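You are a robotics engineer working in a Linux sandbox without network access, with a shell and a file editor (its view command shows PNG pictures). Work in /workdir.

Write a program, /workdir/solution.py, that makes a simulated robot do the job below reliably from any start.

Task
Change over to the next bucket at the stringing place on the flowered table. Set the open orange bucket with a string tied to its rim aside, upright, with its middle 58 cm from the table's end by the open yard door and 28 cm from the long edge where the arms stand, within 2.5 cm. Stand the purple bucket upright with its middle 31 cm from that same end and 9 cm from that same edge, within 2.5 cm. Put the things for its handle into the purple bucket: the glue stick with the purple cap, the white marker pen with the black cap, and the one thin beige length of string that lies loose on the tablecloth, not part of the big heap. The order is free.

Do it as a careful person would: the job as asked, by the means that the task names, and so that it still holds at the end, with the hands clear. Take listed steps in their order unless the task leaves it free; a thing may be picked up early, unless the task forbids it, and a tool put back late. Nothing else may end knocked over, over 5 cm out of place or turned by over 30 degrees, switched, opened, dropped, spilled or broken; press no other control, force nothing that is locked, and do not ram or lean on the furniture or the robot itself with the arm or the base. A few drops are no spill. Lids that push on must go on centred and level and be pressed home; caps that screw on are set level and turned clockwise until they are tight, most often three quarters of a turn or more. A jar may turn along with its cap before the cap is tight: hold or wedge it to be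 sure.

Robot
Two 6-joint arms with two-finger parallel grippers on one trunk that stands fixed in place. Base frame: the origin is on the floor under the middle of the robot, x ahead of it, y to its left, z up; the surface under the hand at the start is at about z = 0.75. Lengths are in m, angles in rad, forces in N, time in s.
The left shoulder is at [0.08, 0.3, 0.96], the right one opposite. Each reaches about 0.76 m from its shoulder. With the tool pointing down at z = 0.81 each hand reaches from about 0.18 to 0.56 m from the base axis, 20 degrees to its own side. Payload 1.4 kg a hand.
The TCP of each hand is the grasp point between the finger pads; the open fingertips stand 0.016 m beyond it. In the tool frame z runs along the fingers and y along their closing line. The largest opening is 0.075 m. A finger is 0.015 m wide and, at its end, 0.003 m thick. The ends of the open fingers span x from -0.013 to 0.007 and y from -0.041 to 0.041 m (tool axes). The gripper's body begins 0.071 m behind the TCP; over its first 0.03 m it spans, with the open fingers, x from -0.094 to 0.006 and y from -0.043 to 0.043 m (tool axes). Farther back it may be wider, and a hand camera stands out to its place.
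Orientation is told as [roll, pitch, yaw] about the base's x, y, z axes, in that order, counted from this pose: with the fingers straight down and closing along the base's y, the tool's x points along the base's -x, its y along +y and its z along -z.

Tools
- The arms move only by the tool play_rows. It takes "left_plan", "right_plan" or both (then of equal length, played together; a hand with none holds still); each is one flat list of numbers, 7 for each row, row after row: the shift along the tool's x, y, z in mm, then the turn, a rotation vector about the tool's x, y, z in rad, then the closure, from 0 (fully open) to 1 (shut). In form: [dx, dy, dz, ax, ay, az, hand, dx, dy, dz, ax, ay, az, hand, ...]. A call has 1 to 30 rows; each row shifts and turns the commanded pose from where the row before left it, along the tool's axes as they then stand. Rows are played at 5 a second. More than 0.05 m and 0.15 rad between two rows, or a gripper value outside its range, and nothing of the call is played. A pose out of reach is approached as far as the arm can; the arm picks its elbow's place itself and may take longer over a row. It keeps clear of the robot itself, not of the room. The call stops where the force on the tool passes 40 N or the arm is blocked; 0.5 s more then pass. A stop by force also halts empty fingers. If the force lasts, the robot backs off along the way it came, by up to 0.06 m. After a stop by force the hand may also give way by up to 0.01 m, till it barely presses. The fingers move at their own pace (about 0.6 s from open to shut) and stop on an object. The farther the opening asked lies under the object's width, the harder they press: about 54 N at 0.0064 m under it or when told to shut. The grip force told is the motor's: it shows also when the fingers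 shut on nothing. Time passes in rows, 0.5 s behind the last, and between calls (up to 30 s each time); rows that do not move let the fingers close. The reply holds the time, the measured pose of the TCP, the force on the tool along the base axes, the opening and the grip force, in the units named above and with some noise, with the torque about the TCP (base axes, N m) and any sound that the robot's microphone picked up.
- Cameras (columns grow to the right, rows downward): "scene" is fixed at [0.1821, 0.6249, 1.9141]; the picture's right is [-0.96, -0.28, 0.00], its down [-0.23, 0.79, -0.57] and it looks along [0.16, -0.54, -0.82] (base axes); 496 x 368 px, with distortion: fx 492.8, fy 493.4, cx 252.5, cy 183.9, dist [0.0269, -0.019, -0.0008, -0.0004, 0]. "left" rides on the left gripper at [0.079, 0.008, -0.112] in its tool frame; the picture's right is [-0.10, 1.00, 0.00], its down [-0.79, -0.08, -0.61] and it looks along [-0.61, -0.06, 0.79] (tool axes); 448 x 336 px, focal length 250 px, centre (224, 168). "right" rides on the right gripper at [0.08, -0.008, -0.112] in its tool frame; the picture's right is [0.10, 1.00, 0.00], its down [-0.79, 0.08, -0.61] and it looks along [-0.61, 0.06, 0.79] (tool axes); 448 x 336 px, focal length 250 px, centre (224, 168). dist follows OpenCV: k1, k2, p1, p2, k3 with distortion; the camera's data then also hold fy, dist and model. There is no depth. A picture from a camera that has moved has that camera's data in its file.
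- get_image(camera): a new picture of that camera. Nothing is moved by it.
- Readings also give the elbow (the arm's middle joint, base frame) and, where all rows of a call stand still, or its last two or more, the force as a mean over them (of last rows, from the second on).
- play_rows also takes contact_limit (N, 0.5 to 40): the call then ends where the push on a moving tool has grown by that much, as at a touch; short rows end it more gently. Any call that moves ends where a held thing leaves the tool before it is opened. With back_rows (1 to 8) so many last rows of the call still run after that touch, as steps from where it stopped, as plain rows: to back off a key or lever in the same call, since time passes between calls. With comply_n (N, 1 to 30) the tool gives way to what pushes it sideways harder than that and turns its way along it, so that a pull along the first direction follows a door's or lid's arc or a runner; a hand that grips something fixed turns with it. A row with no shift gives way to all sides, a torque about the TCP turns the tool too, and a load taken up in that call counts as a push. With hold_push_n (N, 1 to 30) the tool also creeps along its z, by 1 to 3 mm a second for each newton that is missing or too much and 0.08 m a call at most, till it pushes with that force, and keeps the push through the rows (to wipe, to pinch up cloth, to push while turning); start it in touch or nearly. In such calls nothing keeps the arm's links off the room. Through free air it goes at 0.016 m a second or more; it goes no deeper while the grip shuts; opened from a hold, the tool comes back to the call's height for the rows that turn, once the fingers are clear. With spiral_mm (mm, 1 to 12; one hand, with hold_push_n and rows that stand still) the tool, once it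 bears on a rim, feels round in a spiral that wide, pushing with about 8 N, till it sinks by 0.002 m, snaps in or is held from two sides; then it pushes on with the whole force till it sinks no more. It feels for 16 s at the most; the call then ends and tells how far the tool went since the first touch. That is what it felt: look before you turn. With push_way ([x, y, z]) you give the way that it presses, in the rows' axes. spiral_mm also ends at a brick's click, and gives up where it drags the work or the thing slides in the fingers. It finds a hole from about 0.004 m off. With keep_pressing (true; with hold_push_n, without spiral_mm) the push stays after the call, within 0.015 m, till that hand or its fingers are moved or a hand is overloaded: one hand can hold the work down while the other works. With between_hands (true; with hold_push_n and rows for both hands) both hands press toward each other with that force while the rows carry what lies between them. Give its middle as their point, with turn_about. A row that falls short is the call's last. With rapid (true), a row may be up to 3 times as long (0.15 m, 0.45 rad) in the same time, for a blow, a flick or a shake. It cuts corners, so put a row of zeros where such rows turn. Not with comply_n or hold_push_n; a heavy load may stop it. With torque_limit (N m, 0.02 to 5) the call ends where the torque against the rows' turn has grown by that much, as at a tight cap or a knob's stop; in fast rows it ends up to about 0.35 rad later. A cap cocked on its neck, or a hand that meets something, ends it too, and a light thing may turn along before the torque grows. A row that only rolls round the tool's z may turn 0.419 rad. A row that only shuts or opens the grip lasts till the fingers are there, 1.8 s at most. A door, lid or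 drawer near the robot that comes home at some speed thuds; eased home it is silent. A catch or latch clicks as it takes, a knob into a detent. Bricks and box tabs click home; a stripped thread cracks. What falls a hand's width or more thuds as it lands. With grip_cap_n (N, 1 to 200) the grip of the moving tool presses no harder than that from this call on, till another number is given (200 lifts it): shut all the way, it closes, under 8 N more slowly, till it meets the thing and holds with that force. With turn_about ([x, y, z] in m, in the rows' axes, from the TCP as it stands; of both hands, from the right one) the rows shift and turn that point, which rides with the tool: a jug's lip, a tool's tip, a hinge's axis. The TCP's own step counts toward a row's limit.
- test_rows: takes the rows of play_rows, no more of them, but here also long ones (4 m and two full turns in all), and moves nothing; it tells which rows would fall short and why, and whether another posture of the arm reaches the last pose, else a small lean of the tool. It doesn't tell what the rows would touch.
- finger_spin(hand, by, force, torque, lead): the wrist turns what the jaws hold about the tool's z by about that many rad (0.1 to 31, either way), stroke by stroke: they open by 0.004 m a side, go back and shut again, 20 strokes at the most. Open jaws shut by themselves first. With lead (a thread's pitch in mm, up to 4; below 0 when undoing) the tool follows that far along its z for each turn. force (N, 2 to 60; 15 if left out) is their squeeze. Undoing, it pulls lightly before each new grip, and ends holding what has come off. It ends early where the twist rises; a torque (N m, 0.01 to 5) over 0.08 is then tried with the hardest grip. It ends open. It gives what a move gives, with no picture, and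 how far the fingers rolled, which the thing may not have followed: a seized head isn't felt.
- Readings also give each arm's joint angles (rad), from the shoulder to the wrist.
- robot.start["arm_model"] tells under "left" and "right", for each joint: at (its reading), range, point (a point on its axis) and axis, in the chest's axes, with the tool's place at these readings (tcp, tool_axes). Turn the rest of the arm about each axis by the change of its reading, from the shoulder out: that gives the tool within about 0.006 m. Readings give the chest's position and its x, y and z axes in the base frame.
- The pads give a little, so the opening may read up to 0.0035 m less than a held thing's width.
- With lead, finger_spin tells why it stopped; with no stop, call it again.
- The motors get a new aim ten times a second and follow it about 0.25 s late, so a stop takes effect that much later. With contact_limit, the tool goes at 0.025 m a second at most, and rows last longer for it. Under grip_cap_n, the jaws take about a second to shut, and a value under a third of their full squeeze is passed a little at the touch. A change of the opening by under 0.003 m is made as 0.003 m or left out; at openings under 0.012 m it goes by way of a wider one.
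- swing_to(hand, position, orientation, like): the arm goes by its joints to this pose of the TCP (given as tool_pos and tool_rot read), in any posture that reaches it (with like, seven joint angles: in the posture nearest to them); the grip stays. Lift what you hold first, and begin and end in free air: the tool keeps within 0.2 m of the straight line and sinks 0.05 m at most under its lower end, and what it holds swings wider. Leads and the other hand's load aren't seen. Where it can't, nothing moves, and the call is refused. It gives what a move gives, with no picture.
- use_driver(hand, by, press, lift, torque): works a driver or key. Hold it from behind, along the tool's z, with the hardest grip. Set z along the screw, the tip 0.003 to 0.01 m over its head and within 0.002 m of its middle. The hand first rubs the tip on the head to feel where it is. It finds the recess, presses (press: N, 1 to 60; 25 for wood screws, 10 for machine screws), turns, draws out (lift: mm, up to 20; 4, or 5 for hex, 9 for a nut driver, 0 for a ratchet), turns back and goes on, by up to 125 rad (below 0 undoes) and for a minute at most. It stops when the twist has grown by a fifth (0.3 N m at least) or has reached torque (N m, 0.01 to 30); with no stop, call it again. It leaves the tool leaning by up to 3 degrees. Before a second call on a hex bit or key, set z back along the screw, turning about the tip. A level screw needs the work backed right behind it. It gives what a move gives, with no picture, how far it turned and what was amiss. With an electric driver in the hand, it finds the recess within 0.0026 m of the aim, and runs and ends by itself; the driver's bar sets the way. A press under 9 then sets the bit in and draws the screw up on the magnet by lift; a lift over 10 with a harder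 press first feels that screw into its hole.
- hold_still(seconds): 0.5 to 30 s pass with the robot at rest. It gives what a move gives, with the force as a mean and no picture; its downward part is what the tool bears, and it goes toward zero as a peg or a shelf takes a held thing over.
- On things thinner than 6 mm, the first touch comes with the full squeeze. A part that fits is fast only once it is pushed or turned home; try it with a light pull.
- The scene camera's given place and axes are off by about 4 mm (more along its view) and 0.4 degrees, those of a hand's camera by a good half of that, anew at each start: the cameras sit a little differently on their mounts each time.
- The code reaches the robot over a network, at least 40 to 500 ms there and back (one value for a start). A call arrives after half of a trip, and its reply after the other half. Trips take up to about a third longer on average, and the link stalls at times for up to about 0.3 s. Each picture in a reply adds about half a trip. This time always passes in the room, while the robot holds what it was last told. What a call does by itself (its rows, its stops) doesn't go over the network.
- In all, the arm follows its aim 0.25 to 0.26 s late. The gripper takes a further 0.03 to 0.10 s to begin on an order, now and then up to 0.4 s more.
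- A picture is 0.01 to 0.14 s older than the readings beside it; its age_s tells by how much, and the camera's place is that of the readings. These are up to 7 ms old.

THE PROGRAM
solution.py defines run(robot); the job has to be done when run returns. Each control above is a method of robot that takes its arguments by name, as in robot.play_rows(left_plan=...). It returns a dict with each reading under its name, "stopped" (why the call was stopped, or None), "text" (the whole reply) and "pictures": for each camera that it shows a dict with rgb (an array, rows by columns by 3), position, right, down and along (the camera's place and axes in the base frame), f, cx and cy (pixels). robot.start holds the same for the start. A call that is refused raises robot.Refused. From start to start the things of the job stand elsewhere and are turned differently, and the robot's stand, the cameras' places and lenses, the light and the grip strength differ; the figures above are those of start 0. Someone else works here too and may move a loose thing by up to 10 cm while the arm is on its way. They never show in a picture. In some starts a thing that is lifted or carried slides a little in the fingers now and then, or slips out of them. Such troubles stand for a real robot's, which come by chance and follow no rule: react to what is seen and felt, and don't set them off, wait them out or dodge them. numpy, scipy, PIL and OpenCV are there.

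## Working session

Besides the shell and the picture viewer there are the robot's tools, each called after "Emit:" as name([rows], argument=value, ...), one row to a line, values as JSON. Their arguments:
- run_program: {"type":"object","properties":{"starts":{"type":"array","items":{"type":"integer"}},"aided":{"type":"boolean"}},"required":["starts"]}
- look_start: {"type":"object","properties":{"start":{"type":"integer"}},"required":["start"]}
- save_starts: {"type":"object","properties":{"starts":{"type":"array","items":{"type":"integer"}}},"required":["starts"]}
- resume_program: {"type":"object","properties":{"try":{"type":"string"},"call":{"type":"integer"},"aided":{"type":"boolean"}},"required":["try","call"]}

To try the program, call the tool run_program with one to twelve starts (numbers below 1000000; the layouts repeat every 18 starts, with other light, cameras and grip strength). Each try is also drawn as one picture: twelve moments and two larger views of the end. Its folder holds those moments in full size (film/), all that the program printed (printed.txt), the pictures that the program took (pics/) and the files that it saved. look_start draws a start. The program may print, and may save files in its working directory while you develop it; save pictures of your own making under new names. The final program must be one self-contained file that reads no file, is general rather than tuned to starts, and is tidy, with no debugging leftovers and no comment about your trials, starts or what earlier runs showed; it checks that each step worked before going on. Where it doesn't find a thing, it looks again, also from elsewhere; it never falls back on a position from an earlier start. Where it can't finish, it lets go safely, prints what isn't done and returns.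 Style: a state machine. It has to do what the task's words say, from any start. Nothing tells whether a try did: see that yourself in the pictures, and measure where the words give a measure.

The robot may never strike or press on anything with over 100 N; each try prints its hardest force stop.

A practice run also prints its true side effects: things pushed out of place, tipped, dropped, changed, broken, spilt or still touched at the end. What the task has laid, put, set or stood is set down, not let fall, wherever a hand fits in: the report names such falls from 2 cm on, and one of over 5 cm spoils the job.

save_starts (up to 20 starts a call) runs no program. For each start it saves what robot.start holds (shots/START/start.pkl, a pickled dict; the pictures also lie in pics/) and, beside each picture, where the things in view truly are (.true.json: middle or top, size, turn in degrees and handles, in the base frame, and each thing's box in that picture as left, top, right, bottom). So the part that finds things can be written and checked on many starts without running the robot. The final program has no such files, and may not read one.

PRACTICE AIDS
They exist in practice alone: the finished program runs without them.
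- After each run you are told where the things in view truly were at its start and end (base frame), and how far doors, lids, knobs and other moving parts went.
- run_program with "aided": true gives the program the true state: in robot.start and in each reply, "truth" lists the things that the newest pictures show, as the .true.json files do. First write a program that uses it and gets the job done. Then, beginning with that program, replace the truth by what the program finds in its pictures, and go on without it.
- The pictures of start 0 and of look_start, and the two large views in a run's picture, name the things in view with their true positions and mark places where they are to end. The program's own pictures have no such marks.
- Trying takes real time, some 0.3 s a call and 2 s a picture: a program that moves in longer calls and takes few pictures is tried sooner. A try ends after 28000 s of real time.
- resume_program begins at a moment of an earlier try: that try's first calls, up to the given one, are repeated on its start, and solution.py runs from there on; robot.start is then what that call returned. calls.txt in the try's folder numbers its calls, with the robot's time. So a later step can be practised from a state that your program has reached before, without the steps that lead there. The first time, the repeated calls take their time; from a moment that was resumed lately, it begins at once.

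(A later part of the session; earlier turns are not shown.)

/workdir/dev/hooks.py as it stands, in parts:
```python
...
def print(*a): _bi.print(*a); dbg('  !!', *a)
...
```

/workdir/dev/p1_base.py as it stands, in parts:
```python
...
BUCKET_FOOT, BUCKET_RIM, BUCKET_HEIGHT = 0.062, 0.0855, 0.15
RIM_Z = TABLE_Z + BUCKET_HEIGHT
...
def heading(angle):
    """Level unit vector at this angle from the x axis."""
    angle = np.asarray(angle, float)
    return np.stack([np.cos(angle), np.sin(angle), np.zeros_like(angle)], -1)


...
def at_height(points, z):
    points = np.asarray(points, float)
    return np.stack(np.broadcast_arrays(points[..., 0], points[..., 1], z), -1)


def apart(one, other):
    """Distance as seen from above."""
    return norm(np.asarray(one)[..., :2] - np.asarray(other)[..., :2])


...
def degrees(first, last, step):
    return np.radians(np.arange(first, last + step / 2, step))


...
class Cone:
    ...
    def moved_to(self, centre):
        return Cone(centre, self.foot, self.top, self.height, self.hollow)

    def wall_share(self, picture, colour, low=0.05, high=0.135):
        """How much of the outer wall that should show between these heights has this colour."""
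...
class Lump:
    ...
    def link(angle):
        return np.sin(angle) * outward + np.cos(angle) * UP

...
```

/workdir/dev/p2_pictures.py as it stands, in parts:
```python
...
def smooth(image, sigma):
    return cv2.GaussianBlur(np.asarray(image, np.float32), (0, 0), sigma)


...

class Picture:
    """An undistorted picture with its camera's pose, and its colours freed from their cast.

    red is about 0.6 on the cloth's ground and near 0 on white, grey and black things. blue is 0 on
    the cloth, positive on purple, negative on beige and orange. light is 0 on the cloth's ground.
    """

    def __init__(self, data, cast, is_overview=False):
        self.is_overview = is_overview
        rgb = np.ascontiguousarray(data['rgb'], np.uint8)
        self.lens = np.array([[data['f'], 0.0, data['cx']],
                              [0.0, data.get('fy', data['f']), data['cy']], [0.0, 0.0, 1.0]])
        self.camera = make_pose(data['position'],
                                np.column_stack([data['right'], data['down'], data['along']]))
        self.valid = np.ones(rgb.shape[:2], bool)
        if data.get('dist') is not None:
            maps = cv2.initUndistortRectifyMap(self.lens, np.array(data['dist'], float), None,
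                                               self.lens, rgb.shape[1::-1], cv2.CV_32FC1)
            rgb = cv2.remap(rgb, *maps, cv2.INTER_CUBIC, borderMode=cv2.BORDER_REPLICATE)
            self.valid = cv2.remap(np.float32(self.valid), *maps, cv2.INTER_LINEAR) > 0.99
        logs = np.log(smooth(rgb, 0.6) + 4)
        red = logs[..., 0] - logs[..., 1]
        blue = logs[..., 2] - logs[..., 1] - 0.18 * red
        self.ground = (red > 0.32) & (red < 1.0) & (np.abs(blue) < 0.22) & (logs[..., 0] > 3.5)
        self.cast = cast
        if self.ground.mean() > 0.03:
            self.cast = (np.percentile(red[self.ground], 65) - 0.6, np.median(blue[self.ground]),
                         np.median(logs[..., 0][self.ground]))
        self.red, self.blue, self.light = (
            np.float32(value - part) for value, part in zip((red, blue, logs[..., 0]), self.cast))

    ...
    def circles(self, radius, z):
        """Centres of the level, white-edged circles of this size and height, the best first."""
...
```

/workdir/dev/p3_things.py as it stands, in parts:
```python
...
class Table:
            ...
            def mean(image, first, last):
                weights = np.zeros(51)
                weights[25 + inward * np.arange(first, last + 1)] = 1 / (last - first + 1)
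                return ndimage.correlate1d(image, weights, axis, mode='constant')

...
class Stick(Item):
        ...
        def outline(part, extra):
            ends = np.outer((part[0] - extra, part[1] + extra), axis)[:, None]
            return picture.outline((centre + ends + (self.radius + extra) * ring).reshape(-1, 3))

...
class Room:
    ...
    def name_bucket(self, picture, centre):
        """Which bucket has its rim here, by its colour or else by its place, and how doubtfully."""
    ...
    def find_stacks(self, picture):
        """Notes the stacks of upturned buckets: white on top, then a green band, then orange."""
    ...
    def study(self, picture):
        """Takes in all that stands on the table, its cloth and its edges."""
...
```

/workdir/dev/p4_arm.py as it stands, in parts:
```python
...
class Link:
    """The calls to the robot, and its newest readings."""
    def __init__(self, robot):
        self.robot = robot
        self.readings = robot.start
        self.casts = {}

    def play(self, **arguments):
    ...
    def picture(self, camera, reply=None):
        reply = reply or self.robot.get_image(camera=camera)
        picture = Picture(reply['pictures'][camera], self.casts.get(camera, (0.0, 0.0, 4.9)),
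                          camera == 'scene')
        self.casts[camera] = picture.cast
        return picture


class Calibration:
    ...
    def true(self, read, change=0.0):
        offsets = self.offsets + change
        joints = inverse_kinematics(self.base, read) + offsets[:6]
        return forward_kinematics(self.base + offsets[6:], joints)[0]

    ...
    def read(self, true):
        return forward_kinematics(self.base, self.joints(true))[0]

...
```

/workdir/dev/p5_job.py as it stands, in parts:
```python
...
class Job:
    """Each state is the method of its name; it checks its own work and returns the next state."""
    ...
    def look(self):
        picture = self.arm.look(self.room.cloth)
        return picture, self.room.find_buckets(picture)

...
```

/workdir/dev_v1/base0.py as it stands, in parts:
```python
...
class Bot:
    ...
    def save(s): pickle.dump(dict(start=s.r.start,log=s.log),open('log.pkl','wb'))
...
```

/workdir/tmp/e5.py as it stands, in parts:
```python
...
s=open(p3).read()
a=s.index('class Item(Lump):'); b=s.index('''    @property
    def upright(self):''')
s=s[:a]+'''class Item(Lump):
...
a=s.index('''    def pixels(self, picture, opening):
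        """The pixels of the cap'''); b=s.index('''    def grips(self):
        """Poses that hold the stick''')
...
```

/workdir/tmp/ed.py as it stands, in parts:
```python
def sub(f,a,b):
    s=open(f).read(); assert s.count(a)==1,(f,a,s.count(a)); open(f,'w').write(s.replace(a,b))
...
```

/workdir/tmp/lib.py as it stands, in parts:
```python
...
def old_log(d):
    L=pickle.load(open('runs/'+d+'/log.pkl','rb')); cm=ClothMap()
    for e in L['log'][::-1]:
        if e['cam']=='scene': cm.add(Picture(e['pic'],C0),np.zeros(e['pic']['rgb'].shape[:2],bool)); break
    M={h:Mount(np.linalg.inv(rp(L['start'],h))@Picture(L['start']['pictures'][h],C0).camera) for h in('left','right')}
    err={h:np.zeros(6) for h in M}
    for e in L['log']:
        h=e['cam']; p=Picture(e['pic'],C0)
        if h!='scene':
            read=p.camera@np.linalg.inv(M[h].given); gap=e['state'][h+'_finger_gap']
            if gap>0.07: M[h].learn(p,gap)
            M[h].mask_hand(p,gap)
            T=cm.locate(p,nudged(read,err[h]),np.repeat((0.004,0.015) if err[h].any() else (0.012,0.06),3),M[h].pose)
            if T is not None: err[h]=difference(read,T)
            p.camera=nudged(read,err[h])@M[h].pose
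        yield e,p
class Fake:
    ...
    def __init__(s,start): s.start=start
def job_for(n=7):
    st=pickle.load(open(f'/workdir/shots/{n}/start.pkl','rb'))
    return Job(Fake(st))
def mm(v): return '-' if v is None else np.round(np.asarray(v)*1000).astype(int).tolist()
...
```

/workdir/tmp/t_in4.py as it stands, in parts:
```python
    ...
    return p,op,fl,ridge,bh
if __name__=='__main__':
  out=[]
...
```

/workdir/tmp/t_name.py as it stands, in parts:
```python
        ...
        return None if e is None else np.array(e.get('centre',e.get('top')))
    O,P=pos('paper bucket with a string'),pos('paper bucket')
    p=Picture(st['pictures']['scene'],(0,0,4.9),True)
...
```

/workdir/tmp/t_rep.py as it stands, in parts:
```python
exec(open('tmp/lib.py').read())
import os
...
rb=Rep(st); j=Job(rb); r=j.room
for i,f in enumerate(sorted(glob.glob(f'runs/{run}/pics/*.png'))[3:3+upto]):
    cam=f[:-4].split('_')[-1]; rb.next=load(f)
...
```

```bash
cd /workdir; cat tmp/ed.py; cat dev/build.sh; grep -n "def plan_view" -A32 dev/p4_arm.py; ls -d runs/02[0-4]* | wc -l; ls runs/020_start300 runs/023_start79; nproc; ls runs/020_start300/pics | head -20
```

```text
def sub(f,a,b):
    s=open(f).read(); assert s.count(a)==1,(f,a,s.count(a)); open(f,'w').write(s.replace(a,b))
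p1,p2,p3,p4,p5=('/workdir/dev/'+n+'.py' for n in('p1_base','p2_pictures','p3_things','p4_arm','p5_job'))
hk='/workdir/dev/hooks.py'
#!/bin/sh
cd /workdir/dev; cat p1_base.py p2_pictures.py p3_things.py p4_arm.py p5_job.py > /workdir/solution.py
[ "$1" = final ] || cat hooks.py $2 >> /workdir/solution.py
python -c "compile(open('/workdir/solution.py').read(),'s','exec')"
274:def plan_view(arms, room, target, earlier, height):
275-    """A pose at least this high that shows the target ahead of the fingertips, from a new side."""
276-    yaw, pitch, distance = combinations(degrees(0, 345, 15), degrees(-15, 45, 10),
277-                                        (0.27, 0.3, 0.33, 0.36, 0.39, 0.45))
278-    axes = attitude(yaw, pitch)
279-    sight = axes @ (-np.sin(0.33), 0.0, np.cos(0.33))
280-    eyes = target - distance[:, None] * sight
281-    poses = make_pose(eyes - axes @ place_of(arms[0].mount.given), axes)
282-    beam = spheres_at(np.linspace(target + 0.1 * (eyes - target), eyes, 10, axis=1), 0.0)
283-    costs = (6 * ramp(clearance(beam, room.cones()), 0.05, 0.0)**2 + 4 * np.abs(distance - 0.29)
284-             + 3 * (1 + sight[:, 2]))
285-    costs[place_of(poses)[:, 2] < height] = np.inf
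286-    for eye in earlier:
287-        costs += 3 * ramp(norm(eyes - eye), 0.15, 0.0)
288-    return cheapest(arms, poses, lambda arm: costs + arm.detour(poses) + arm.effort(
289-        poses, FULL_GAP, room.obstacles(), arm.load, ample=0.06))
290-
291-
292-def slimmed(load):
293-    """A held thing may come nearer to the bucket's wall than the hand."""
294-    return load - (0.0, 0.0, 0.0, 0.004)
295-
296-
297-def release_costs(arms, room, stick, grip):
298-    """How well each arm could put the stick, held so, into the purple bucket at its place."""
299-    bucket, load = room.purple.moved_to(np.array([1.0, 0.0, TABLE_Z])), stick.load(grip)
300-    poses, costs = stick.releases(load, bucket.centre, [0.0])
301-    spare = clearance(carried(poses, np.r_[hand_spheres(0.03), slimmed(load)]), [bucket])
302-    inside = apart(carried(poses, load), bucket.centre).max(-1) < BUCKET_RIM
303-    costs += 4 * ramp(spare, 0.015, 0.0)**2 + 20 * ((spare < 0.002) | ~inside)
304-    order = costs.argsort()
305-    best_of_each_pitch = order[np.unique(poses[order, 0, 2].round(3), return_index=True)[1]]
306-    place = room.table.point(PURPLE_PLACE)
54
runs/020_start300:
calls.txt
dbg.txt
film
film.png
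log.pkl
pics
printed.txt
solution.py

runs/023_start79:
calls.txt
dbg.txt
film
film.png
log.pkl
pics
printed.txt
solution.py
2
000_left.json
000_left.png
000_right.json
000_right.png
000_scene.json
000_scene.png
006_scene.json
006_scene.png
010_right.json
010_right.png
014_right.json
014_right.png
018_left.json
018_left.png
021_left.json
021_left.png
027_right.json
027_right.png
057_right.json
057_right.png
```

Emit:
save_starts(starts=[400,401,402,403,404,406,407,408,409,410,411])

```text
shots/400: start.pkl, pics/000_scene.true.json, pics/000_right.true.json, pics/000_left.true.json
shots/401: start.pkl, pics/000_scene.true.json, pics/000_right.true.json, pics/000_left.true.json
shots/402: start.pkl, pics/000_scene.true.json, pics/000_right.true.json, pics/000_left.true.json
shots/403: start.pkl, pics/000_scene.true.json, pics/000_right.true.json, pics/000_left.true.json
shots/404: start.pkl, pics/000_scene.true.json, pics/000_right.true.json, pics/000_left.true.json
shots/406: start.pkl, pics/000_scene.true.json, pics/000_right.true.json, pics/000_left.true.json
shots/407: start.pkl, pics/000_scene.true.json, pics/000_right.true.json, pics/000_left.true.json
shots/408: start.pkl, pics/000_scene.true.json, pics/000_right.true.json, pics/000_left.true.json
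shots/409: start.pkl, pics/000_scene.true.json, pics/000_right.true.json, pics/000_left.true.json
shots/410: start.pkl, pics/000_scene.true.json, pics/000_right.true.json, pics/000_left.true.json
shots/411: start.pkl, pics/000_scene.true.json, pics/000_right.true.json, pics/000_left.true.json
```

```bash
cd /workdir; cat > tmp/t_rep2.py <<'E'
exec(open('tmp/lib.py').read())
import os
from PIL import Image
def load(f):
    d=json.load(open(f[:-4]+'.json')); d['rgb']=np.array(Image.open(f).convert('RGB')); return d
class Rep(Fake):
    def get_image(s,camera): return {'pictures':{camera:s.next}}
def truth(n):
    t=json.load(open(f'shots/{n%18}/pics/000_scene.true.json'))['things']
    return [np.array(next(e for e in t if e['name']==k)['centre']) for k in('paper bucket with a string','paper bucket')]
def start_of(run):
    n=int(run.split('start')[1])
    if os.path.exists(f'shots/{n}/start.pkl'): return pickle.load(open(f'shots/{n}/start.pkl','rb'))
    return pickle.load(open(run+'/log.pkl','rb'))['start']
if __name__=='__main__':
  for run in sorted(sum((glob.glob('runs/'+a+'_*') for a in sys.argv[1:]),[])):
    n=int(run.split('start')[1]); O,P=truth(n)
    rb=Rep(start_of(run)); j=Job(rb); r=j.room; out=[]
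    for i,f in enumerate(sorted(glob.glob(f'{run}/pics/*.png'))[3:8]):
        cam=f[:-4].split('_')[-1]; rb.next=load(f)
        if cam=='scene': p=j.link.picture('scene')
        else: p=next(a for a in j.arms if a.side==cam).look(r.cloth)
        r.find_stacks(p); row=[]
        for c in p.circles(BUCKET_RIM,RIM_Z):
            who='O' if apart(c,O)<0.06 else 'P' if apart(c,P)<0.06 else '?'
            sh=[b.moved_to(c).wall_share(p,b.colour(p)) for b in r.buckets]
            b,d=r.name_bucket(p,c)
            if who!='?' or b: row.append(f"{who}{int(100*sh[0])}/{int(100*sh[1])}"+('' if b and b.name[0].upper()==who else f'!{b.name[0] if b else "-"}{d}{mm(c[:2]) if who=="?" else ""}'))
        r.study(p); out.append(' '.join(sorted(row)))
    print(run[5:].replace('start',''),' | '.join(out),flush=True)
E
(python tmp/t_rep2.py 020 021 022 > tmp/a.txt 2>&1 & python tmp/t_rep2.py 023 024 > tmp/b.txt 2>&1; wait); cat tmp/a.txt tmp/b.txt
```

```text
020_300 O25/0 P0/77 |  | O0/0 P0/27 |  | 
020_301 O24/0 P0/88 |  | O0/0 |  | P0/49
020_302 O24/0 P0/83 |  |  |  | P0/50
020_303 O19/0 P0/85 |  | O0/0 P0/4 |  | P0/47
020_304 O27/0 P0/85 |  | O0/0 P0/28 |  | 
020_305 O20/0 P0/74 |  | P0/8 |  | P0/44
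020_306 O26/0 P0/80 |  |  |  | 
020_307 O51/0 P1/78 |  |  |  | P0/29
020_308 O27/0 P0/77 |  | O0/0 |  | P0/52
020_309 O33/0 P0/78 |  |  |  | P0/30
020_310 O20/0 P0/60 |  | O0/0 |  | P0/55
020_311 O33/0 P0/74 |  | O0/0 |  | P0/50
021_46 O34/0 P0/86 |  |  |  | P0/29
021_47 ?0/0!o2[809, 134] O20/0 P0/87 |  | O0/0 P0/8 |  | P0/45
021_48 ?0/0!o2[768, 251] O17/0 P0/80 |  | O0/0 P0/3 |  | 
021_49 O20/0 P0/72 |  |  |  | P0/37
021_50 O24/0 P0/83 |  |  |  | P0/57
021_51 O19/0 P0/85 |  | O0/0 P0/9 |  | P0/48
021_52 ?0/0!o2[795, 119] O39/0 P0/74 |  | O0/0 P0/31 |  | 
021_54 O39/0 P0/76 |  | O0/0 P0/48 |  | 
022_55 O42/0 P0/87 | O17/0 |  |  | P0/34
022_56 O24/0 P0/79 |  | O0/0 |  | P0/47
022_57 ?0/0!o2[106, 287] O79/0 P0/36 |  |  |  | P0/18
022_58 O60/0 P1/86 |  | O0/0 |  | P0/43
022_59 O18/0 P0/67 |  | O0/0 P0/7 |  | P0/57
022_60 ?0/0!o2[553, 471] ?0/0!o2[788, 166] O66/0 P0/72 |  | O0/0 P0/44 |  | P0/52
022_61 O51/0 P0/88 |  | O0/0 P0/33 |  | 
022_62 O46/0 P0/84 |  | O0/0 P0/46 |  | 
022_63 O23/0 P0/71 |  | O0/0 P0/3 |  | P0/48
022_70 O49/0 P0/74 |  | O0/0 P0/31 |  | 
022_71 O21/0 P0/83 |  | O0/0 P0/7 |  | P0/45
022_72 O52/0 P0/80 |  | O0/0 P0/44 |  | 
023_26 O36/0 P0/83 |  | O0/0 P0/46 |  | 
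023_56 O24/0 P0/79 |  | O0/0 |  | P0/47
023_59 O18/0 P0/67 |  | O0/0 P0/11 |  | P0/55
023_73 O54/0 P0/83 |  |  |  | P0/38
023_74 ?0/0!o2[797, 139] O25/0 P0/89 |  | O0/0 |  | P0/53
023_75 O22/0 P0/80 |  |  |  | P0/32
023_76 O28/0 P0/77 |  | O0/0 |  | P0/49
023_77 O29/0 P0/69 |  | O0/0 P0/7 |  | P1/41
023_78 O38/0 P0/64 |  | O0/0 P0/38 |  | P0/52
023_79 O26/0 P0/92 |  | O0/0 P0/10 |  | 
024_400 ?94/0!o1[546, 229] O16/0 P0/86 |  | O0/0 |  | P0/47
024_401 O26/0 P0/94 |  | O0/0 P0/1 |  | P0/53
024_402 O35/0 P0/80 |  | O0/0 P0/37 |  | P0/49
024_403 O29/0 P0/75 |  | O0/0 P0/28 |  | 
024_404 O36/0 P1/68 |  | O0/0 P0/64 |  | 
024_405 O9/0!-inf P0/0!o2 |  | O0/0!p2 P0/6!o0 |  | P1/36!o0
024_406 O29/0 P1/71 |  |  |  | P1/30
024_407 ?0/0!o2[793, 150] O28/0 P0/80 |  |  |  | P0/49
024_408  |  | O0/0 P0/26 |  | 
024_409 O29/0 P0/90 |  |  |  | P0/50
024_410 O24/0 P0/84 |  |  |  | P0/53
024_411 O27/0 P0/92 |  | O0/0 P0/13 |  | P0/51
```

```bash
cd /workdir; ls runs/024_start408/pics | grep png | head -14; python - <<'E'
from PIL import Image
import glob
ims=[Image.open(sorted(glob.glob(f'runs/024_start{n}/pics/*_scene.png'))[1]).convert('RGB') for n in (400,408,405,407)]
W=Image.new('RGB',(992,736))
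for i,im in enumerate(ims): W.paste(im,((i%2)*496,(i//2)*368))
W.save('tmp/v.png')
E
python tmp/t_rep.py 024_start408 10;  python tmp/t_rep.py 024_start400 7
```

```text
000_left.png
000_right.png
000_scene.png
006_scene.png
010_right.png
014_right.png
018_left.png
021_left.png
027_scene.png
028_right.png
057_right.png
059_scene.png
060_right.png
090_right.png
006_scene.png  | O - P -
010_right.png  | O - P -
014_right.png [368, -94]:0.00/0.00->O2 [541, -53]:0.00/0.27->P1 | O [368, -94, 750] P [541, -53, 750]
018_left.png [357, 347]:0.00/0.00->-inf [546, 135]:0.12/0.00->-inf | O [368, -94, 750] P [541, -53, 750]
021_left.png [551, 120]:0.13/0.00->-inf [384, 403]:0.00/0.00->-inf | O [368, -94, 750] P [541, -53, 750]
027_scene.png  | O [368, -94, 750] P [541, -53, 750]
028_right.png [367, -96]:0.23/0.00->O0 [542, -56]:0.00/0.12->P0 | O [367, -96, 750] P [542, -56, 750]
057_right.png [612, -335]:0.37/0.00->-inf | O [367, -96, 750] P [542, -56, 750]
059_scene.png  | O [367, -96, 750] P [542, -56, 750]
060_right.png [541, -50]:0.00/0.72->P0 | O [367, -96, 750] P [541, -50, 750]
006_scene.png [598, 51]:0.00/0.86->P1 [424, 13]:0.17/0.00->O1 [546, 229]:0.94/0.00->O1 | O [424, 13, 750] P [598, 51, 750]
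010_right.png [315, -172]:0.00/0.04->-inf | O [424, 13, 750] P [598, 51, 750]
014_right.png [420, 12]:0.00/0.00->O0 | O [420, 12, 750] P [598, 51, 750]
018_left.png [608, 238]:0.58/0.00->-inf | O [420, 12, 750] P [598, 51, 750]
021_left.png [585, 50]:0.01/0.47->P0 [616, 247]:0.39/0.00->-inf [368, 426]:0.00/0.00->-inf | O [420, 12, 750] P [585, 50, 750]
027_scene.png [598, 51]:0.00/0.86->P0 [424, 13]:0.16/0.00->O0 [137, -88]:0.00/0.00->-inf [546, 230]:0.96/0.00->-inf | O [424, 13, 750] P [598, 51, 750]
028_right.png [422, 12]:0.09/0.00->O0 [596, 50]:0.00/0.07->P0 | O [422, 12, 750] P [596, 50, 750]
```

View /workdir/tmp/v.png

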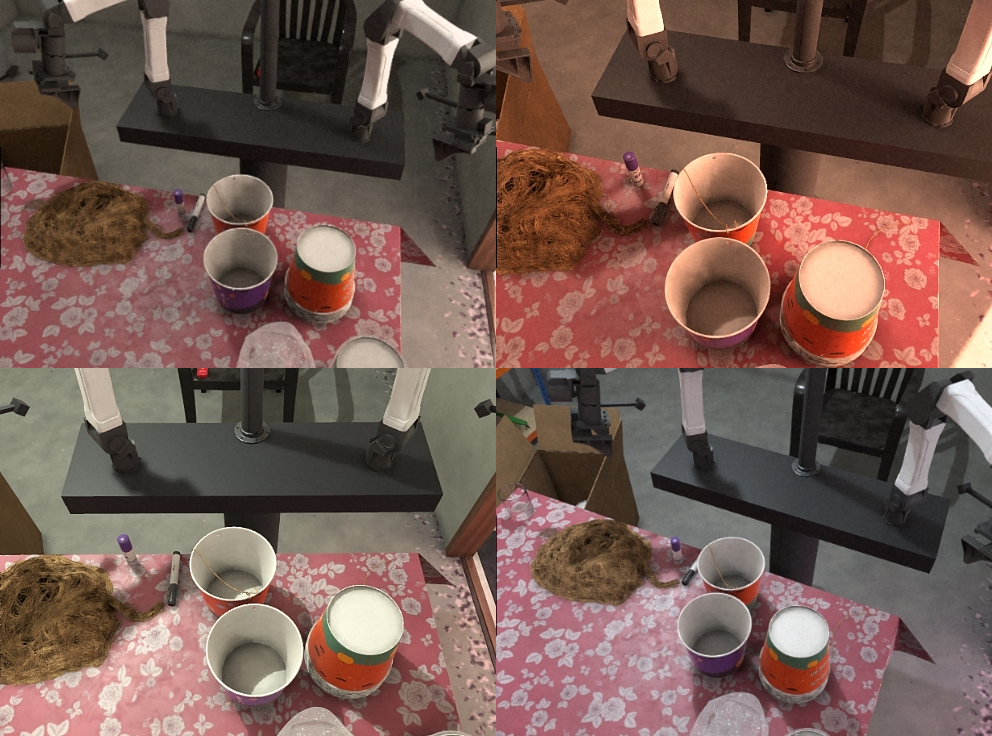

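Emit:
save_starts(starts=[519,520,521,522,523,524,525,526,527,528,529,530,531,532,533,534,535,536,537,538])

```text
shots/519: start.pkl, pics/000_scene.true.json, pics/000_right.true.json, pics/000_left.true.json
shots/520: start.pkl, pics/000_scene.true.json, pics/000_right.true.json, pics/000_left.true.json
shots/521: start.pkl, pics/000_scene.true.json, pics/000_right.true.json, pics/000_left.true.json
shots/522: start.pkl, pics/000_scene.true.json, pics/000_right.true.json, pics/000_left.true.json
shots/523: start.pkl, pics/000_scene.true.json, pics/000_right.true.json, pics/000_left.true.json
shots/524: start.pkl, pics/000_scene.true.json, pics/000_right.true.json, pics/000_left.true.json
shots/525: start.pkl, pics/000_scene.true.json, pics/000_right.true.json, pics/000_left.true.json
shots/526: start.pkl, pics/000_scene.true.json, pics/000_right.true.json, pics/000_left.true.json
shots/527: start.pkl, pics/000_scene.true.json, pics/000_right.true.json, pics/000_left.true.json
shots/528: start.pkl, pics/000_scene.true.json, pics/000_right.true.json, pics/000_left.true.json
shots/529: start.pkl, pics/000_scene.true.json, pics/000_right.true.json, pics/000_left.true.json
shots/530: start.pkl, pics/000_scene.true.json, pics/000_right.true.json, pics/000_left.true.json
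shots/531: start.pkl, pics/000_scene.true.json, pics/000_right.true.json, pics/000_left.true.json
shots/532: start.pkl, pics/000_scene.true.json, pics/000_right.true.json, pics/000_left.true.json
shots/533: start.pkl, pics/000_scene.true.json, pics/000_right.true.json, pics/000_left.true.json
shots/534: start.pkl, pics/000_scene.true.json, pics/000_right.true.json, pics/000_left.true.json
shots/535: start.pkl, pics/000_scene.true.json, pics/000_right.true.json, pics/000_left.true.json
shots/536: start.pkl, pics/000_scene.true.json, pics/000_right.true.json, pics/000_left.true.json
shots/537: start.pkl, pics/000_scene.true.json, pics/000_right.true.json, pics/000_left.true.json
shots/538: start.pkl, pics/000_scene.true.json, pics/000_right.true.json, pics/000_left.true.json
```

Emit:
save_starts(starts=[539,540,541,542,543,544,545,546,547,548,549,550,551,552,553,554,555,556,557,558])

```text
shots/539: start.pkl, pics/000_scene.true.json, pics/000_right.true.json, pics/000_left.true.json
shots/540: start.pkl, pics/000_scene.true.json, pics/000_right.true.json, pics/000_left.true.json
shots/541: start.pkl, pics/000_scene.true.json, pics/000_right.true.json, pics/000_left.true.json
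shots/542: start.pkl, pics/000_scene.true.json, pics/000_right.true.json, pics/000_left.true.json
shots/543: start.pkl, pics/000_scene.true.json, pics/000_right.true.json, pics/000_left.true.json
shots/544: start.pkl, pics/000_scene.true.json, pics/000_right.true.json, pics/000_left.true.json
shots/545: start.pkl, pics/000_scene.true.json, pics/000_right.true.json, pics/000_left.true.json
shots/546: start.pkl, pics/000_scene.true.json, pics/000_right.true.json, pics/000_left.true.json
shots/547: start.pkl, pics/000_scene.true.json, pics/000_right.true.json, pics/000_left.true.json
shots/548: start.pkl, pics/000_scene.true.json, pics/000_right.true.json, pics/000_left.true.json
shots/549: start.pkl, pics/000_scene.true.json, pics/000_right.true.json, pics/000_left.true.json
shots/550: start.pkl, pics/000_scene.true.json, pics/000_right.true.json, pics/000_left.true.json
shots/551: start.pkl, pics/000_scene.true.json, pics/000_right.true.json, pics/000_left.true.json
shots/552: start.pkl, pics/000_scene.true.json, pics/000_right.true.json, pics/000_left.true.json
shots/553: start.pkl, pics/000_scene.true.json, pics/000_right.true.json, pics/000_left.true.json
shots/554: start.pkl, pics/000_scene.true.json, pics/000_right.true.json, pics/000_left.true.json
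shots/555: start.pkl, pics/000_scene.true.json, pics/000_right.true.json, pics/000_left.true.json
shots/556: start.pkl, pics/000_scene.true.json, pics/000_right.true.json, pics/000_left.true.json
shots/557: start.pkl, pics/000_scene.true.json, pics/000_right.true.json, pics/000_left.true.json
shots/558: start.pkl, pics/000_scene.true.json, pics/000_right.true.json, pics/000_left.true.json
```

Emit:
save_starts(starts=[559,560,561,562,563,564,565,566,567,568,569,570,571,572,573,574,575,576,577,578])

```text
shots/559: start.pkl, pics/000_scene.true.json, pics/000_right.true.json, pics/000_left.true.json
shots/560: start.pkl, pics/000_scene.true.json, pics/000_right.true.json, pics/000_left.true.json
shots/561: start.pkl, pics/000_scene.true.json, pics/000_right.true.json, pics/000_left.true.json
shots/562: start.pkl, pics/000_scene.true.json, pics/000_right.true.json, pics/000_left.true.json
shots/563: start.pkl, pics/000_scene.true.json, pics/000_right.true.json, pics/000_left.true.json
shots/564: start.pkl, pics/000_scene.true.json, pics/000_right.true.json, pics/000_left.true.json
shots/565: start.pkl, pics/000_scene.true.json, pics/000_right.true.json, pics/000_left.true.json
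shots/566: start.pkl, pics/000_scene.true.json, pics/000_right.true.json, pics/000_left.true.json
shots/567: start.pkl, pics/000_scene.true.json, pics/000_right.true.json, pics/000_left.true.json
shots/568: start.pkl, pics/000_scene.true.json, pics/000_right.true.json, pics/000_left.true.json
shots/569: start.pkl, pics/000_scene.true.json, pics/000_right.true.json, pics/000_left.true.json
shots/570: start.pkl, pics/000_scene.true.json, pics/000_right.true.json, pics/000_left.true.json
shots/571: start.pkl, pics/000_scene.true.json, pics/000_right.true.json, pics/000_left.true.json
shots/572: start.pkl, pics/000_scene.true.json, pics/000_right.true.json, pics/000_left.true.json
shots/573: start.pkl, pics/000_scene.true.json, pics/000_right.true.json, pics/000_left.true.json
shots/574: start.pkl, pics/000_scene.true.json, pics/000_right.true.json, pics/000_left.true.json
shots/575: start.pkl, pics/000_scene.true.json, pics/000_right.true.json, pics/000_left.true.json
shots/576: start.pkl, pics/000_scene.true.json, pics/000_right.true.json, pics/000_left.true.json
shots/577: start.pkl, pics/000_scene.true.json, pics/000_right.true.json, pics/000_left.true.json
shots/578: start.pkl, pics/000_scene.true.json, pics/000_right.true.json, pics/000_left.true.json
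```

Emit:
save_starts(starts=[579,580,581,582,583,584,585,586,587,588,589,590,591,592,593,594,595,596,597,598])

```text
shots/579: start.pkl, pics/000_scene.true.json, pics/000_right.true.json, pics/000_left.true.json
shots/580: start.pkl, pics/000_scene.true.json, pics/000_right.true.json, pics/000_left.true.json
shots/581: start.pkl, pics/000_scene.true.json, pics/000_right.true.json, pics/000_left.true.json
shots/582: start.pkl, pics/000_scene.true.json, pics/000_right.true.json, pics/000_left.true.json
shots/583: start.pkl, pics/000_scene.true.json, pics/000_right.true.json, pics/000_left.true.json
shots/584: start.pkl, pics/000_scene.true.json, pics/000_right.true.json, pics/000_left.true.json
shots/585: start.pkl, pics/000_scene.true.json, pics/000_right.true.json, pics/000_left.true.json
shots/586: start.pkl, pics/000_scene.true.json, pics/000_right.true.json, pics/000_left.true.json
shots/587: start.pkl, pics/000_scene.true.json, pics/000_right.true.json, pics/000_left.true.json
shots/588: start.pkl, pics/000_scene.true.json, pics/000_right.true.json, pics/000_left.true.json
shots/589: start.pkl, pics/000_scene.true.json, pics/000_right.true.json, pics/000_left.true.json
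shots/590: start.pkl, pics/000_scene.true.json, pics/000_right.true.json, pics/000_left.true.json
shots/591: start.pkl, pics/000_scene.true.json, pics/000_right.true.json, pics/000_left.true.json
shots/592: start.pkl, pics/000_scene.true.json, pics/000_right.true.json, pics/000_left.true.json
shots/593: start.pkl, pics/000_scene.true.json, pics/000_right.true.json, pics/000_left.true.json
shots/594: start.pkl, pics/000_scene.true.json, pics/000_right.true.json, pics/000_left.true.json
shots/595: start.pkl, pics/000_scene.true.json, pics/000_right.true.json, pics/000_left.true.json
shots/596: start.pkl, pics/000_scene.true.json, pics/000_right.true.json, pics/000_left.true.json
shots/597: start.pkl, pics/000_scene.true.json, pics/000_right.true.json, pics/000_left.true.json
shots/598: start.pkl, pics/000_scene.true.json, pics/000_right.true.json, pics/000_left.true.json
```

Emit:
save_starts(starts=[599,600,601,602,603,604,605,606,607,608,609,610,611,612,613,614,615,616,617,618])

```text
shots/599: start.pkl, pics/000_scene.true.json, pics/000_right.true.json, pics/000_left.true.json
shots/600: start.pkl, pics/000_scene.true.json, pics/000_right.true.json, pics/000_left.true.json
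shots/601: start.pkl, pics/000_scene.true.json, pics/000_right.true.json, pics/000_left.true.json
shots/602: start.pkl, pics/000_scene.true.json, pics/000_right.true.json, pics/000_left.true.json
shots/603: start.pkl, pics/000_scene.true.json, pics/000_right.true.json, pics/000_left.true.json
shots/604: start.pkl, pics/000_scene.true.json, pics/000_right.true.json, pics/000_left.true.json
shots/605: start.pkl, pics/000_scene.true.json, pics/000_right.true.json, pics/000_left.true.json
shots/606: start.pkl, pics/000_scene.true.json, pics/000_right.true.json, pics/000_left.true.json
shots/607: start.pkl, pics/000_scene.true.json, pics/000_right.true.json, pics/000_left.true.json
shots/608: start.pkl, pics/000_scene.true.json, pics/000_right.true.json, pics/000_left.true.json
shots/609: start.pkl, pics/000_scene.true.json, pics/000_right.true.json, pics/000_left.true.json
shots/610: start.pkl, pics/000_scene.true.json, pics/000_right.true.json, pics/000_left.true.json
shots/611: start.pkl, pics/000_scene.true.json, pics/000_right.true.json, pics/000_left.true.json
shots/612: start.pkl, pics/000_scene.true.json, pics/000_right.true.json, pics/000_left.true.json
shots/613: start.pkl, pics/000_scene.true.json, pics/000_right.true.json, pics/000_left.true.json
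shots/614: start.pkl, pics/000_scene.true.json, pics/000_right.true.json, pics/000_left.true.json
shots/615: start.pkl, pics/000_scene.true.json, pics/000_right.true.json, pics/000_left.true.json
shots/616: start.pkl, pics/000_scene.true.json, pics/000_right.true.json, pics/000_left.true.json
shots/617: start.pkl, pics/000_scene.true.json, pics/000_right.true.json, pics/000_left.true.json
shots/618: start.pkl, pics/000_scene.true.json, pics/000_right.true.json, pics/000_left.true.json
```

```bash
cd /workdir; python - <<'E'
from PIL import Image
fs=['000_scene','000_right','000_left','014_right','021_left','060_right']
W=Image.new('RGB',(1344,672))
for i,f in enumerate(fs): W.paste(Image.open(f'runs/024_start408/pics/{f}.png').convert('RGB').resize((448,336)),((i%3)*448,(i//3)*336))
W.save('tmp/v.png')
E
```

```text
(no output)
```

View /workdir/tmp/v.png

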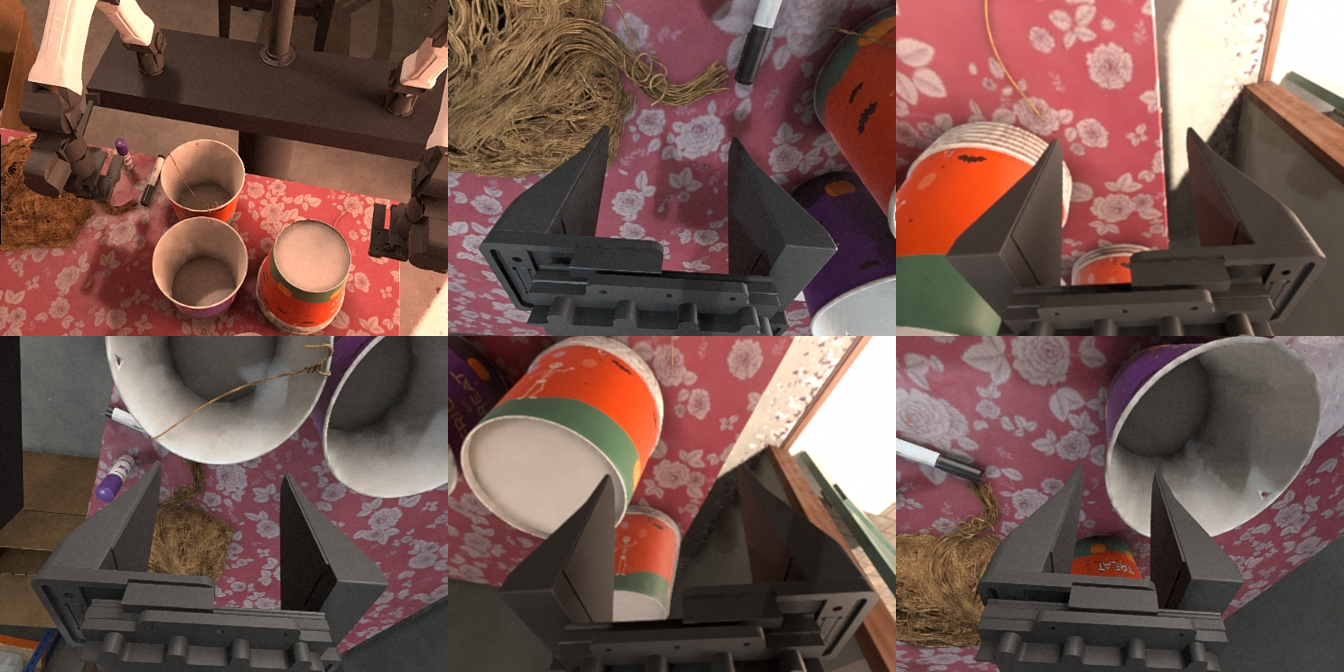

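```bash
cd /workdir; cat > tmp/t_cast.py <<'E'
exec(open('tmp/lib.py').read())
import os
ns=sorted(int(n) for n in os.listdir('shots') if n.isdigit())
rows=[]
for n in ns:
    st=pickle.load(open(f'shots/{n}/start.pkl','rb'))
    for cam in('scene','left','right'):
        d=st['pictures'][cam]; p=Picture(d,(0,0,4.9),cam=='scene')
        red,blue,light=p.red+p.cast[0],p.blue+p.cast[1],p.light+p.cast[2]
        if cam=='scene':
            t=json.load(open(f'shots/{n}/pics/000_scene.true.json'))['things']
            c=np.array(next(e for e in t if e['name']=='paper bucket')['centre'])
            m=p.outline(at_height(c+0.07*heading(degrees(0,350,10)),RIM_Z))[0]>0
        else:
            m=np.zeros(red.shape,bool); m[285:325,130:330]=True
        rows.append((n,cam,np.median(red[m]),np.median(blue[m]),np.median(light[m]),*p.cast,p.ground.mean()))
pickle.dump(rows,open('tmp/casts.pkl','wb'))
for cam in('scene','left','right'):
    A=np.array([r[2:] for r in rows if r[1]==cam]); N=np.array([r[0] for r in rows if r[1]==cam])
    print(cam,len(A)); print(np.percentile(A,[0,1,5,50,95,99,100],axis=0).round(2))
    dev=np.hypot(*(A[:,:2]-np.median(A[:,:2],0)).T)
    for i in np.argsort(-dev)[:6]: print('  ',N[i],A[i].round(2))
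E
python tmp/t_cast.py
```

```text
scene 189
[[-0.08 -0.31  4.39 -0.13 -0.21  4.5   0.06]
 [-0.03 -0.16  4.45 -0.12 -0.1   4.54  0.09]
 [ 0.01 -0.15  4.56 -0.1  -0.09  4.64  0.11]
 [ 0.06 -0.09  4.81 -0.04 -0.02  4.96  0.14]
 [ 0.12 -0.02  5.08  0.03  0.04  5.2   0.19]
 [ 0.14  0.01  5.27  0.05  0.08  5.28  0.22]
 [ 0.37  0.06  5.35  0.06  0.12  5.33  0.23]]
   408 [ 0.37 -0.31  4.72 -0.01 -0.21  5.12  0.1 ]
   558 [-0.08  0.04  4.63 -0.13  0.11  4.64  0.06]
   572 [ 0.    0.06  4.69 -0.03  0.12  4.54  0.12]
   543 [ 0.14 -0.18  5.    0.   -0.11  5.05  0.17]
   554 [-0.05 -0.02  5.07 -0.11  0.05  5.    0.11]
   608 [-0.02  0.01  4.89 -0.07  0.07  4.63  0.13]
left 189
[[-0.15 -0.19  3.59 -0.09 -0.16  4.67  0.22]
 [-0.08 -0.14  3.72 -0.05 -0.12  4.81  0.22]
 [-0.05 -0.11  3.76 -0.03 -0.09  4.86  0.23]
 [ 0.02 -0.03  3.98  0.04 -0.01  5.07  0.28]
 [ 0.09  0.05  4.27  0.1   0.06  5.31  0.31]
 [ 0.13  0.11  4.35  0.15  0.12  5.38  0.33]
 [ 0.21  0.14  4.49  0.23  0.14  5.54  0.34]]
   576 [ 0.21 -0.19  3.94  0.23 -0.16  5.13  0.3 ]
   582 [-0.15  0.11  3.82 -0.09  0.13  4.96  0.24]
   546 [-0.13  0.11  3.92 -0.08  0.11  4.99  0.23]
   109 [0.01 0.14 4.03 0.04 0.14 4.98 0.3 ]
   537 [ 0.13 -0.14  3.83  0.15 -0.11  5.01  0.31]
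   408 [ 0.13 -0.12  4.23  0.15 -0.1   5.33  0.26]
right 189
[[-0.1  -0.14  3.56 -0.08 -0.1   4.5   0.2 ]
 [-0.08 -0.12  3.71 -0.07 -0.1   4.68  0.2 ]
 [-0.05 -0.1   3.79 -0.05 -0.09  4.73  0.21]
 [ 0.01 -0.03  4.02  0.   -0.02  4.92  0.24]
 [ 0.08  0.03  4.29  0.06  0.04  5.15  0.3 ]
 [ 0.11  0.06  4.42  0.09  0.06  5.26  0.31]
 [ 0.18  0.09  4.68  0.1   0.09  5.41  0.32]]
   592 [ 0.18 -0.14  4.12  0.1  -0.1   4.91  0.29]
   100 [-0.1   0.09  4.17 -0.08  0.09  4.95  0.25]
   615 [ 0.13 -0.11  3.98  0.1  -0.09  4.75  0.31]
   106 [ 0.11 -0.13  3.91  0.06 -0.1   4.84  0.25]
   547 [ 0.1  -0.12  4.    0.07 -0.09  4.87  0.29]
   595 [ 0.11 -0.11  4.    0.07 -0.09  4.88  0.31]
```

```bash
cd /workdir; cat > tmp/e1.py <<'E'
exec(open('tmp/ed.py').read())
sub(p2,'''class Picture:
    """An undistorted''','''def colours_of(rgb):
    """Red, blue and light on logarithmic scales, so that a cast only shifts them."""
    logs = np.log(smooth(rgb, 0.6) + 4)
    red = logs[..., 0] - logs[..., 1]
    return red, logs[..., 2] - logs[..., 1] - 0.18 * red, logs[..., 0]


def warmth_of(rgb):
    """How much redder and less blue a camera shows the cloth; the sum of the two stays the same."""
    red, blue, light = colours_of(rgb)
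    cloth = (np.abs(red + blue - 0.62) < 0.2) & (np.abs(blue) < 0.45) & (light > 3.5)
    return -np.median(blue[cloth]) if cloth.mean() > 0.02 else 0.0


class Picture:
    """An undistorted''')
sub(p2,'''    def __init__(self, data, cast, is_overview=False):''','''    def __init__(self, data, warmth, cast, is_overview=False):''')
sub(p2,'''        logs = np.log(smooth(rgb, 0.6) + 4)
        red = logs[..., 0] - logs[..., 1]
        blue = logs[..., 2] - logs[..., 1] - 0.18 * red
        self.ground = (red > 0.32) & (red < 1.0) & (np.abs(blue) < 0.22) & (logs[..., 0] > 3.5)
''','''        red, blue, light = colours_of(rgb)
        red, blue = red - warmth, blue + warmth
        self.ground = (red > 0.32) & (red < 1.0) & (np.abs(blue) < 0.22) & (light > 3.5)
''')
sub(p2,'''                         np.median(logs[..., 0][self.ground]))''','''                         np.median(light[self.ground]))''')
sub(p2,'''zip((red, blue, logs[..., 0]), self.cast))''','''zip((red, blue, light), self.cast))''')
sub(p4,'''        self.casts = {}
''','''        pictures = robot.start['pictures']
        self.warmths = {camera: warmth_of(data['rgb']) for camera, data in pictures.items()}
        self.casts = dict.fromkeys(pictures, (0.0, 0.0, 4.9))
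''')
sub(p4,'''        picture = Picture(reply['pictures'][camera], self.casts.get(camera, (0.0, 0.0, 4.9)),
''','''        picture = Picture(reply['pictures'][camera], self.warmths[camera], self.casts[camera],
''')
E
cp -r dev tmp/dev_v1; python tmp/e1.py; grep -n "Picture(" dev/*.py tmp/lib.py | cut -c1-170
cat > tmp/t_cast2.py <<'E'
exec(open('tmp/lib.py').read())
import os
old={(r[0],r[1]):r[2:] for r in pickle.load(open('tmp/casts.pkl','rb'))}
rows=[]
for (n,cam),o in old.items():
    st=pickle.load(open(f'shots/{n}/start.pkl','rb')); L=Link(Fake(st)); p=L.picture(cam,st); w=L.warmths[cam]
    rows.append((n,cam,w,p.cast[0]+w-o[3],p.cast[1]-w-o[4],o[0]-p.cast[0]-w,o[1]-p.cast[1]+w,o[0]-o[3],o[1]-o[4]))
for cam in('scene','left','right'):
    A=np.array([r[2:] for r in rows if r[1]==cam]); N=np.array([r[0] for r in rows if r[1]==cam])
    print(cam,'warmth, d cast, grey new, grey old'); print(np.percentile(A,[0,1,5,50,95,99,100],axis=0).round(2))
E
python tmp/t_cast2.py
```

```text
dev/p4_arm.py:23:        picture = Picture(reply['pictures'][camera], self.warmths[camera], self.casts[camera],
tmp/lib.py:10:        if e['cam']=='scene': cm.add(Picture(e['pic'],C0),np.zeros(e['pic']['rgb'].shape[:2],bool)); break
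tmp/lib.py:11:    M={h:Mount(np.linalg.inv(rp(L['start'],h))@Picture(L['start']['pictures'][h],C0).camera) for h in('left','right')}
tmp/lib.py:14:        h=e['cam']; p=Picture(e['pic'],C0)
tmp/lib.py:43:    p=Picture(e['pic'],e['cast'],e['cam']=='scene'); p.camera=e['camera']; p.valid=np.unpackbits(e['valid'])[:p.valid.size].reshape(p.valid.shape)>0; return
scene warmth, d cast, grey new, grey old
[[-0.12 -0.07 -0.04 -0.01 -0.1  -0.01 -0.11]
 [-0.09 -0.03 -0.    0.01 -0.09  0.01 -0.1 ]
 [-0.04 -0.01 -0.    0.04 -0.08  0.04 -0.08]
 [ 0.02  0.   -0.    0.09 -0.06  0.09 -0.06]
 [ 0.08  0.02  0.    0.14 -0.04  0.14 -0.04]
 [ 0.11  0.03  0.    0.16 -0.03  0.16 -0.03]
 [ 0.24  0.3   0.    0.17 -0.02  0.38 -0.02]]
left warmth, d cast, grey new, grey old
[[-0.14 -0.03 -0.   -0.08 -0.04 -0.08 -0.04]
 [-0.12 -0.01 -0.   -0.06 -0.04 -0.06 -0.04]
 [-0.06 -0.01 -0.   -0.05 -0.03 -0.05 -0.03]
 [ 0.    0.   -0.   -0.02 -0.02 -0.02 -0.02]
 [ 0.09  0.01  0.    0.01 -0.    0.01 -0.  ]
 [ 0.12  0.01  0.    0.03 -0.    0.03 -0.  ]
 [ 0.16  0.02  0.    0.03  0.    0.03  0.  ]]
right warmth, d cast, grey new, grey old
[[-0.09 -0.01 -0.   -0.03 -0.05 -0.03 -0.05]
 [-0.06 -0.01 -0.   -0.03 -0.04 -0.03 -0.04]
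 [-0.04 -0.01 -0.   -0.02 -0.03 -0.02 -0.03]
 [ 0.02  0.    0.    0.01 -0.01  0.01 -0.01]
 [ 0.08  0.01  0.    0.04  0.01  0.04  0.01]
 [ 0.1   0.01  0.    0.05  0.02  0.06  0.02]
 [ 0.1   0.02  0.    0.06  0.02  0.08  0.02]]
```

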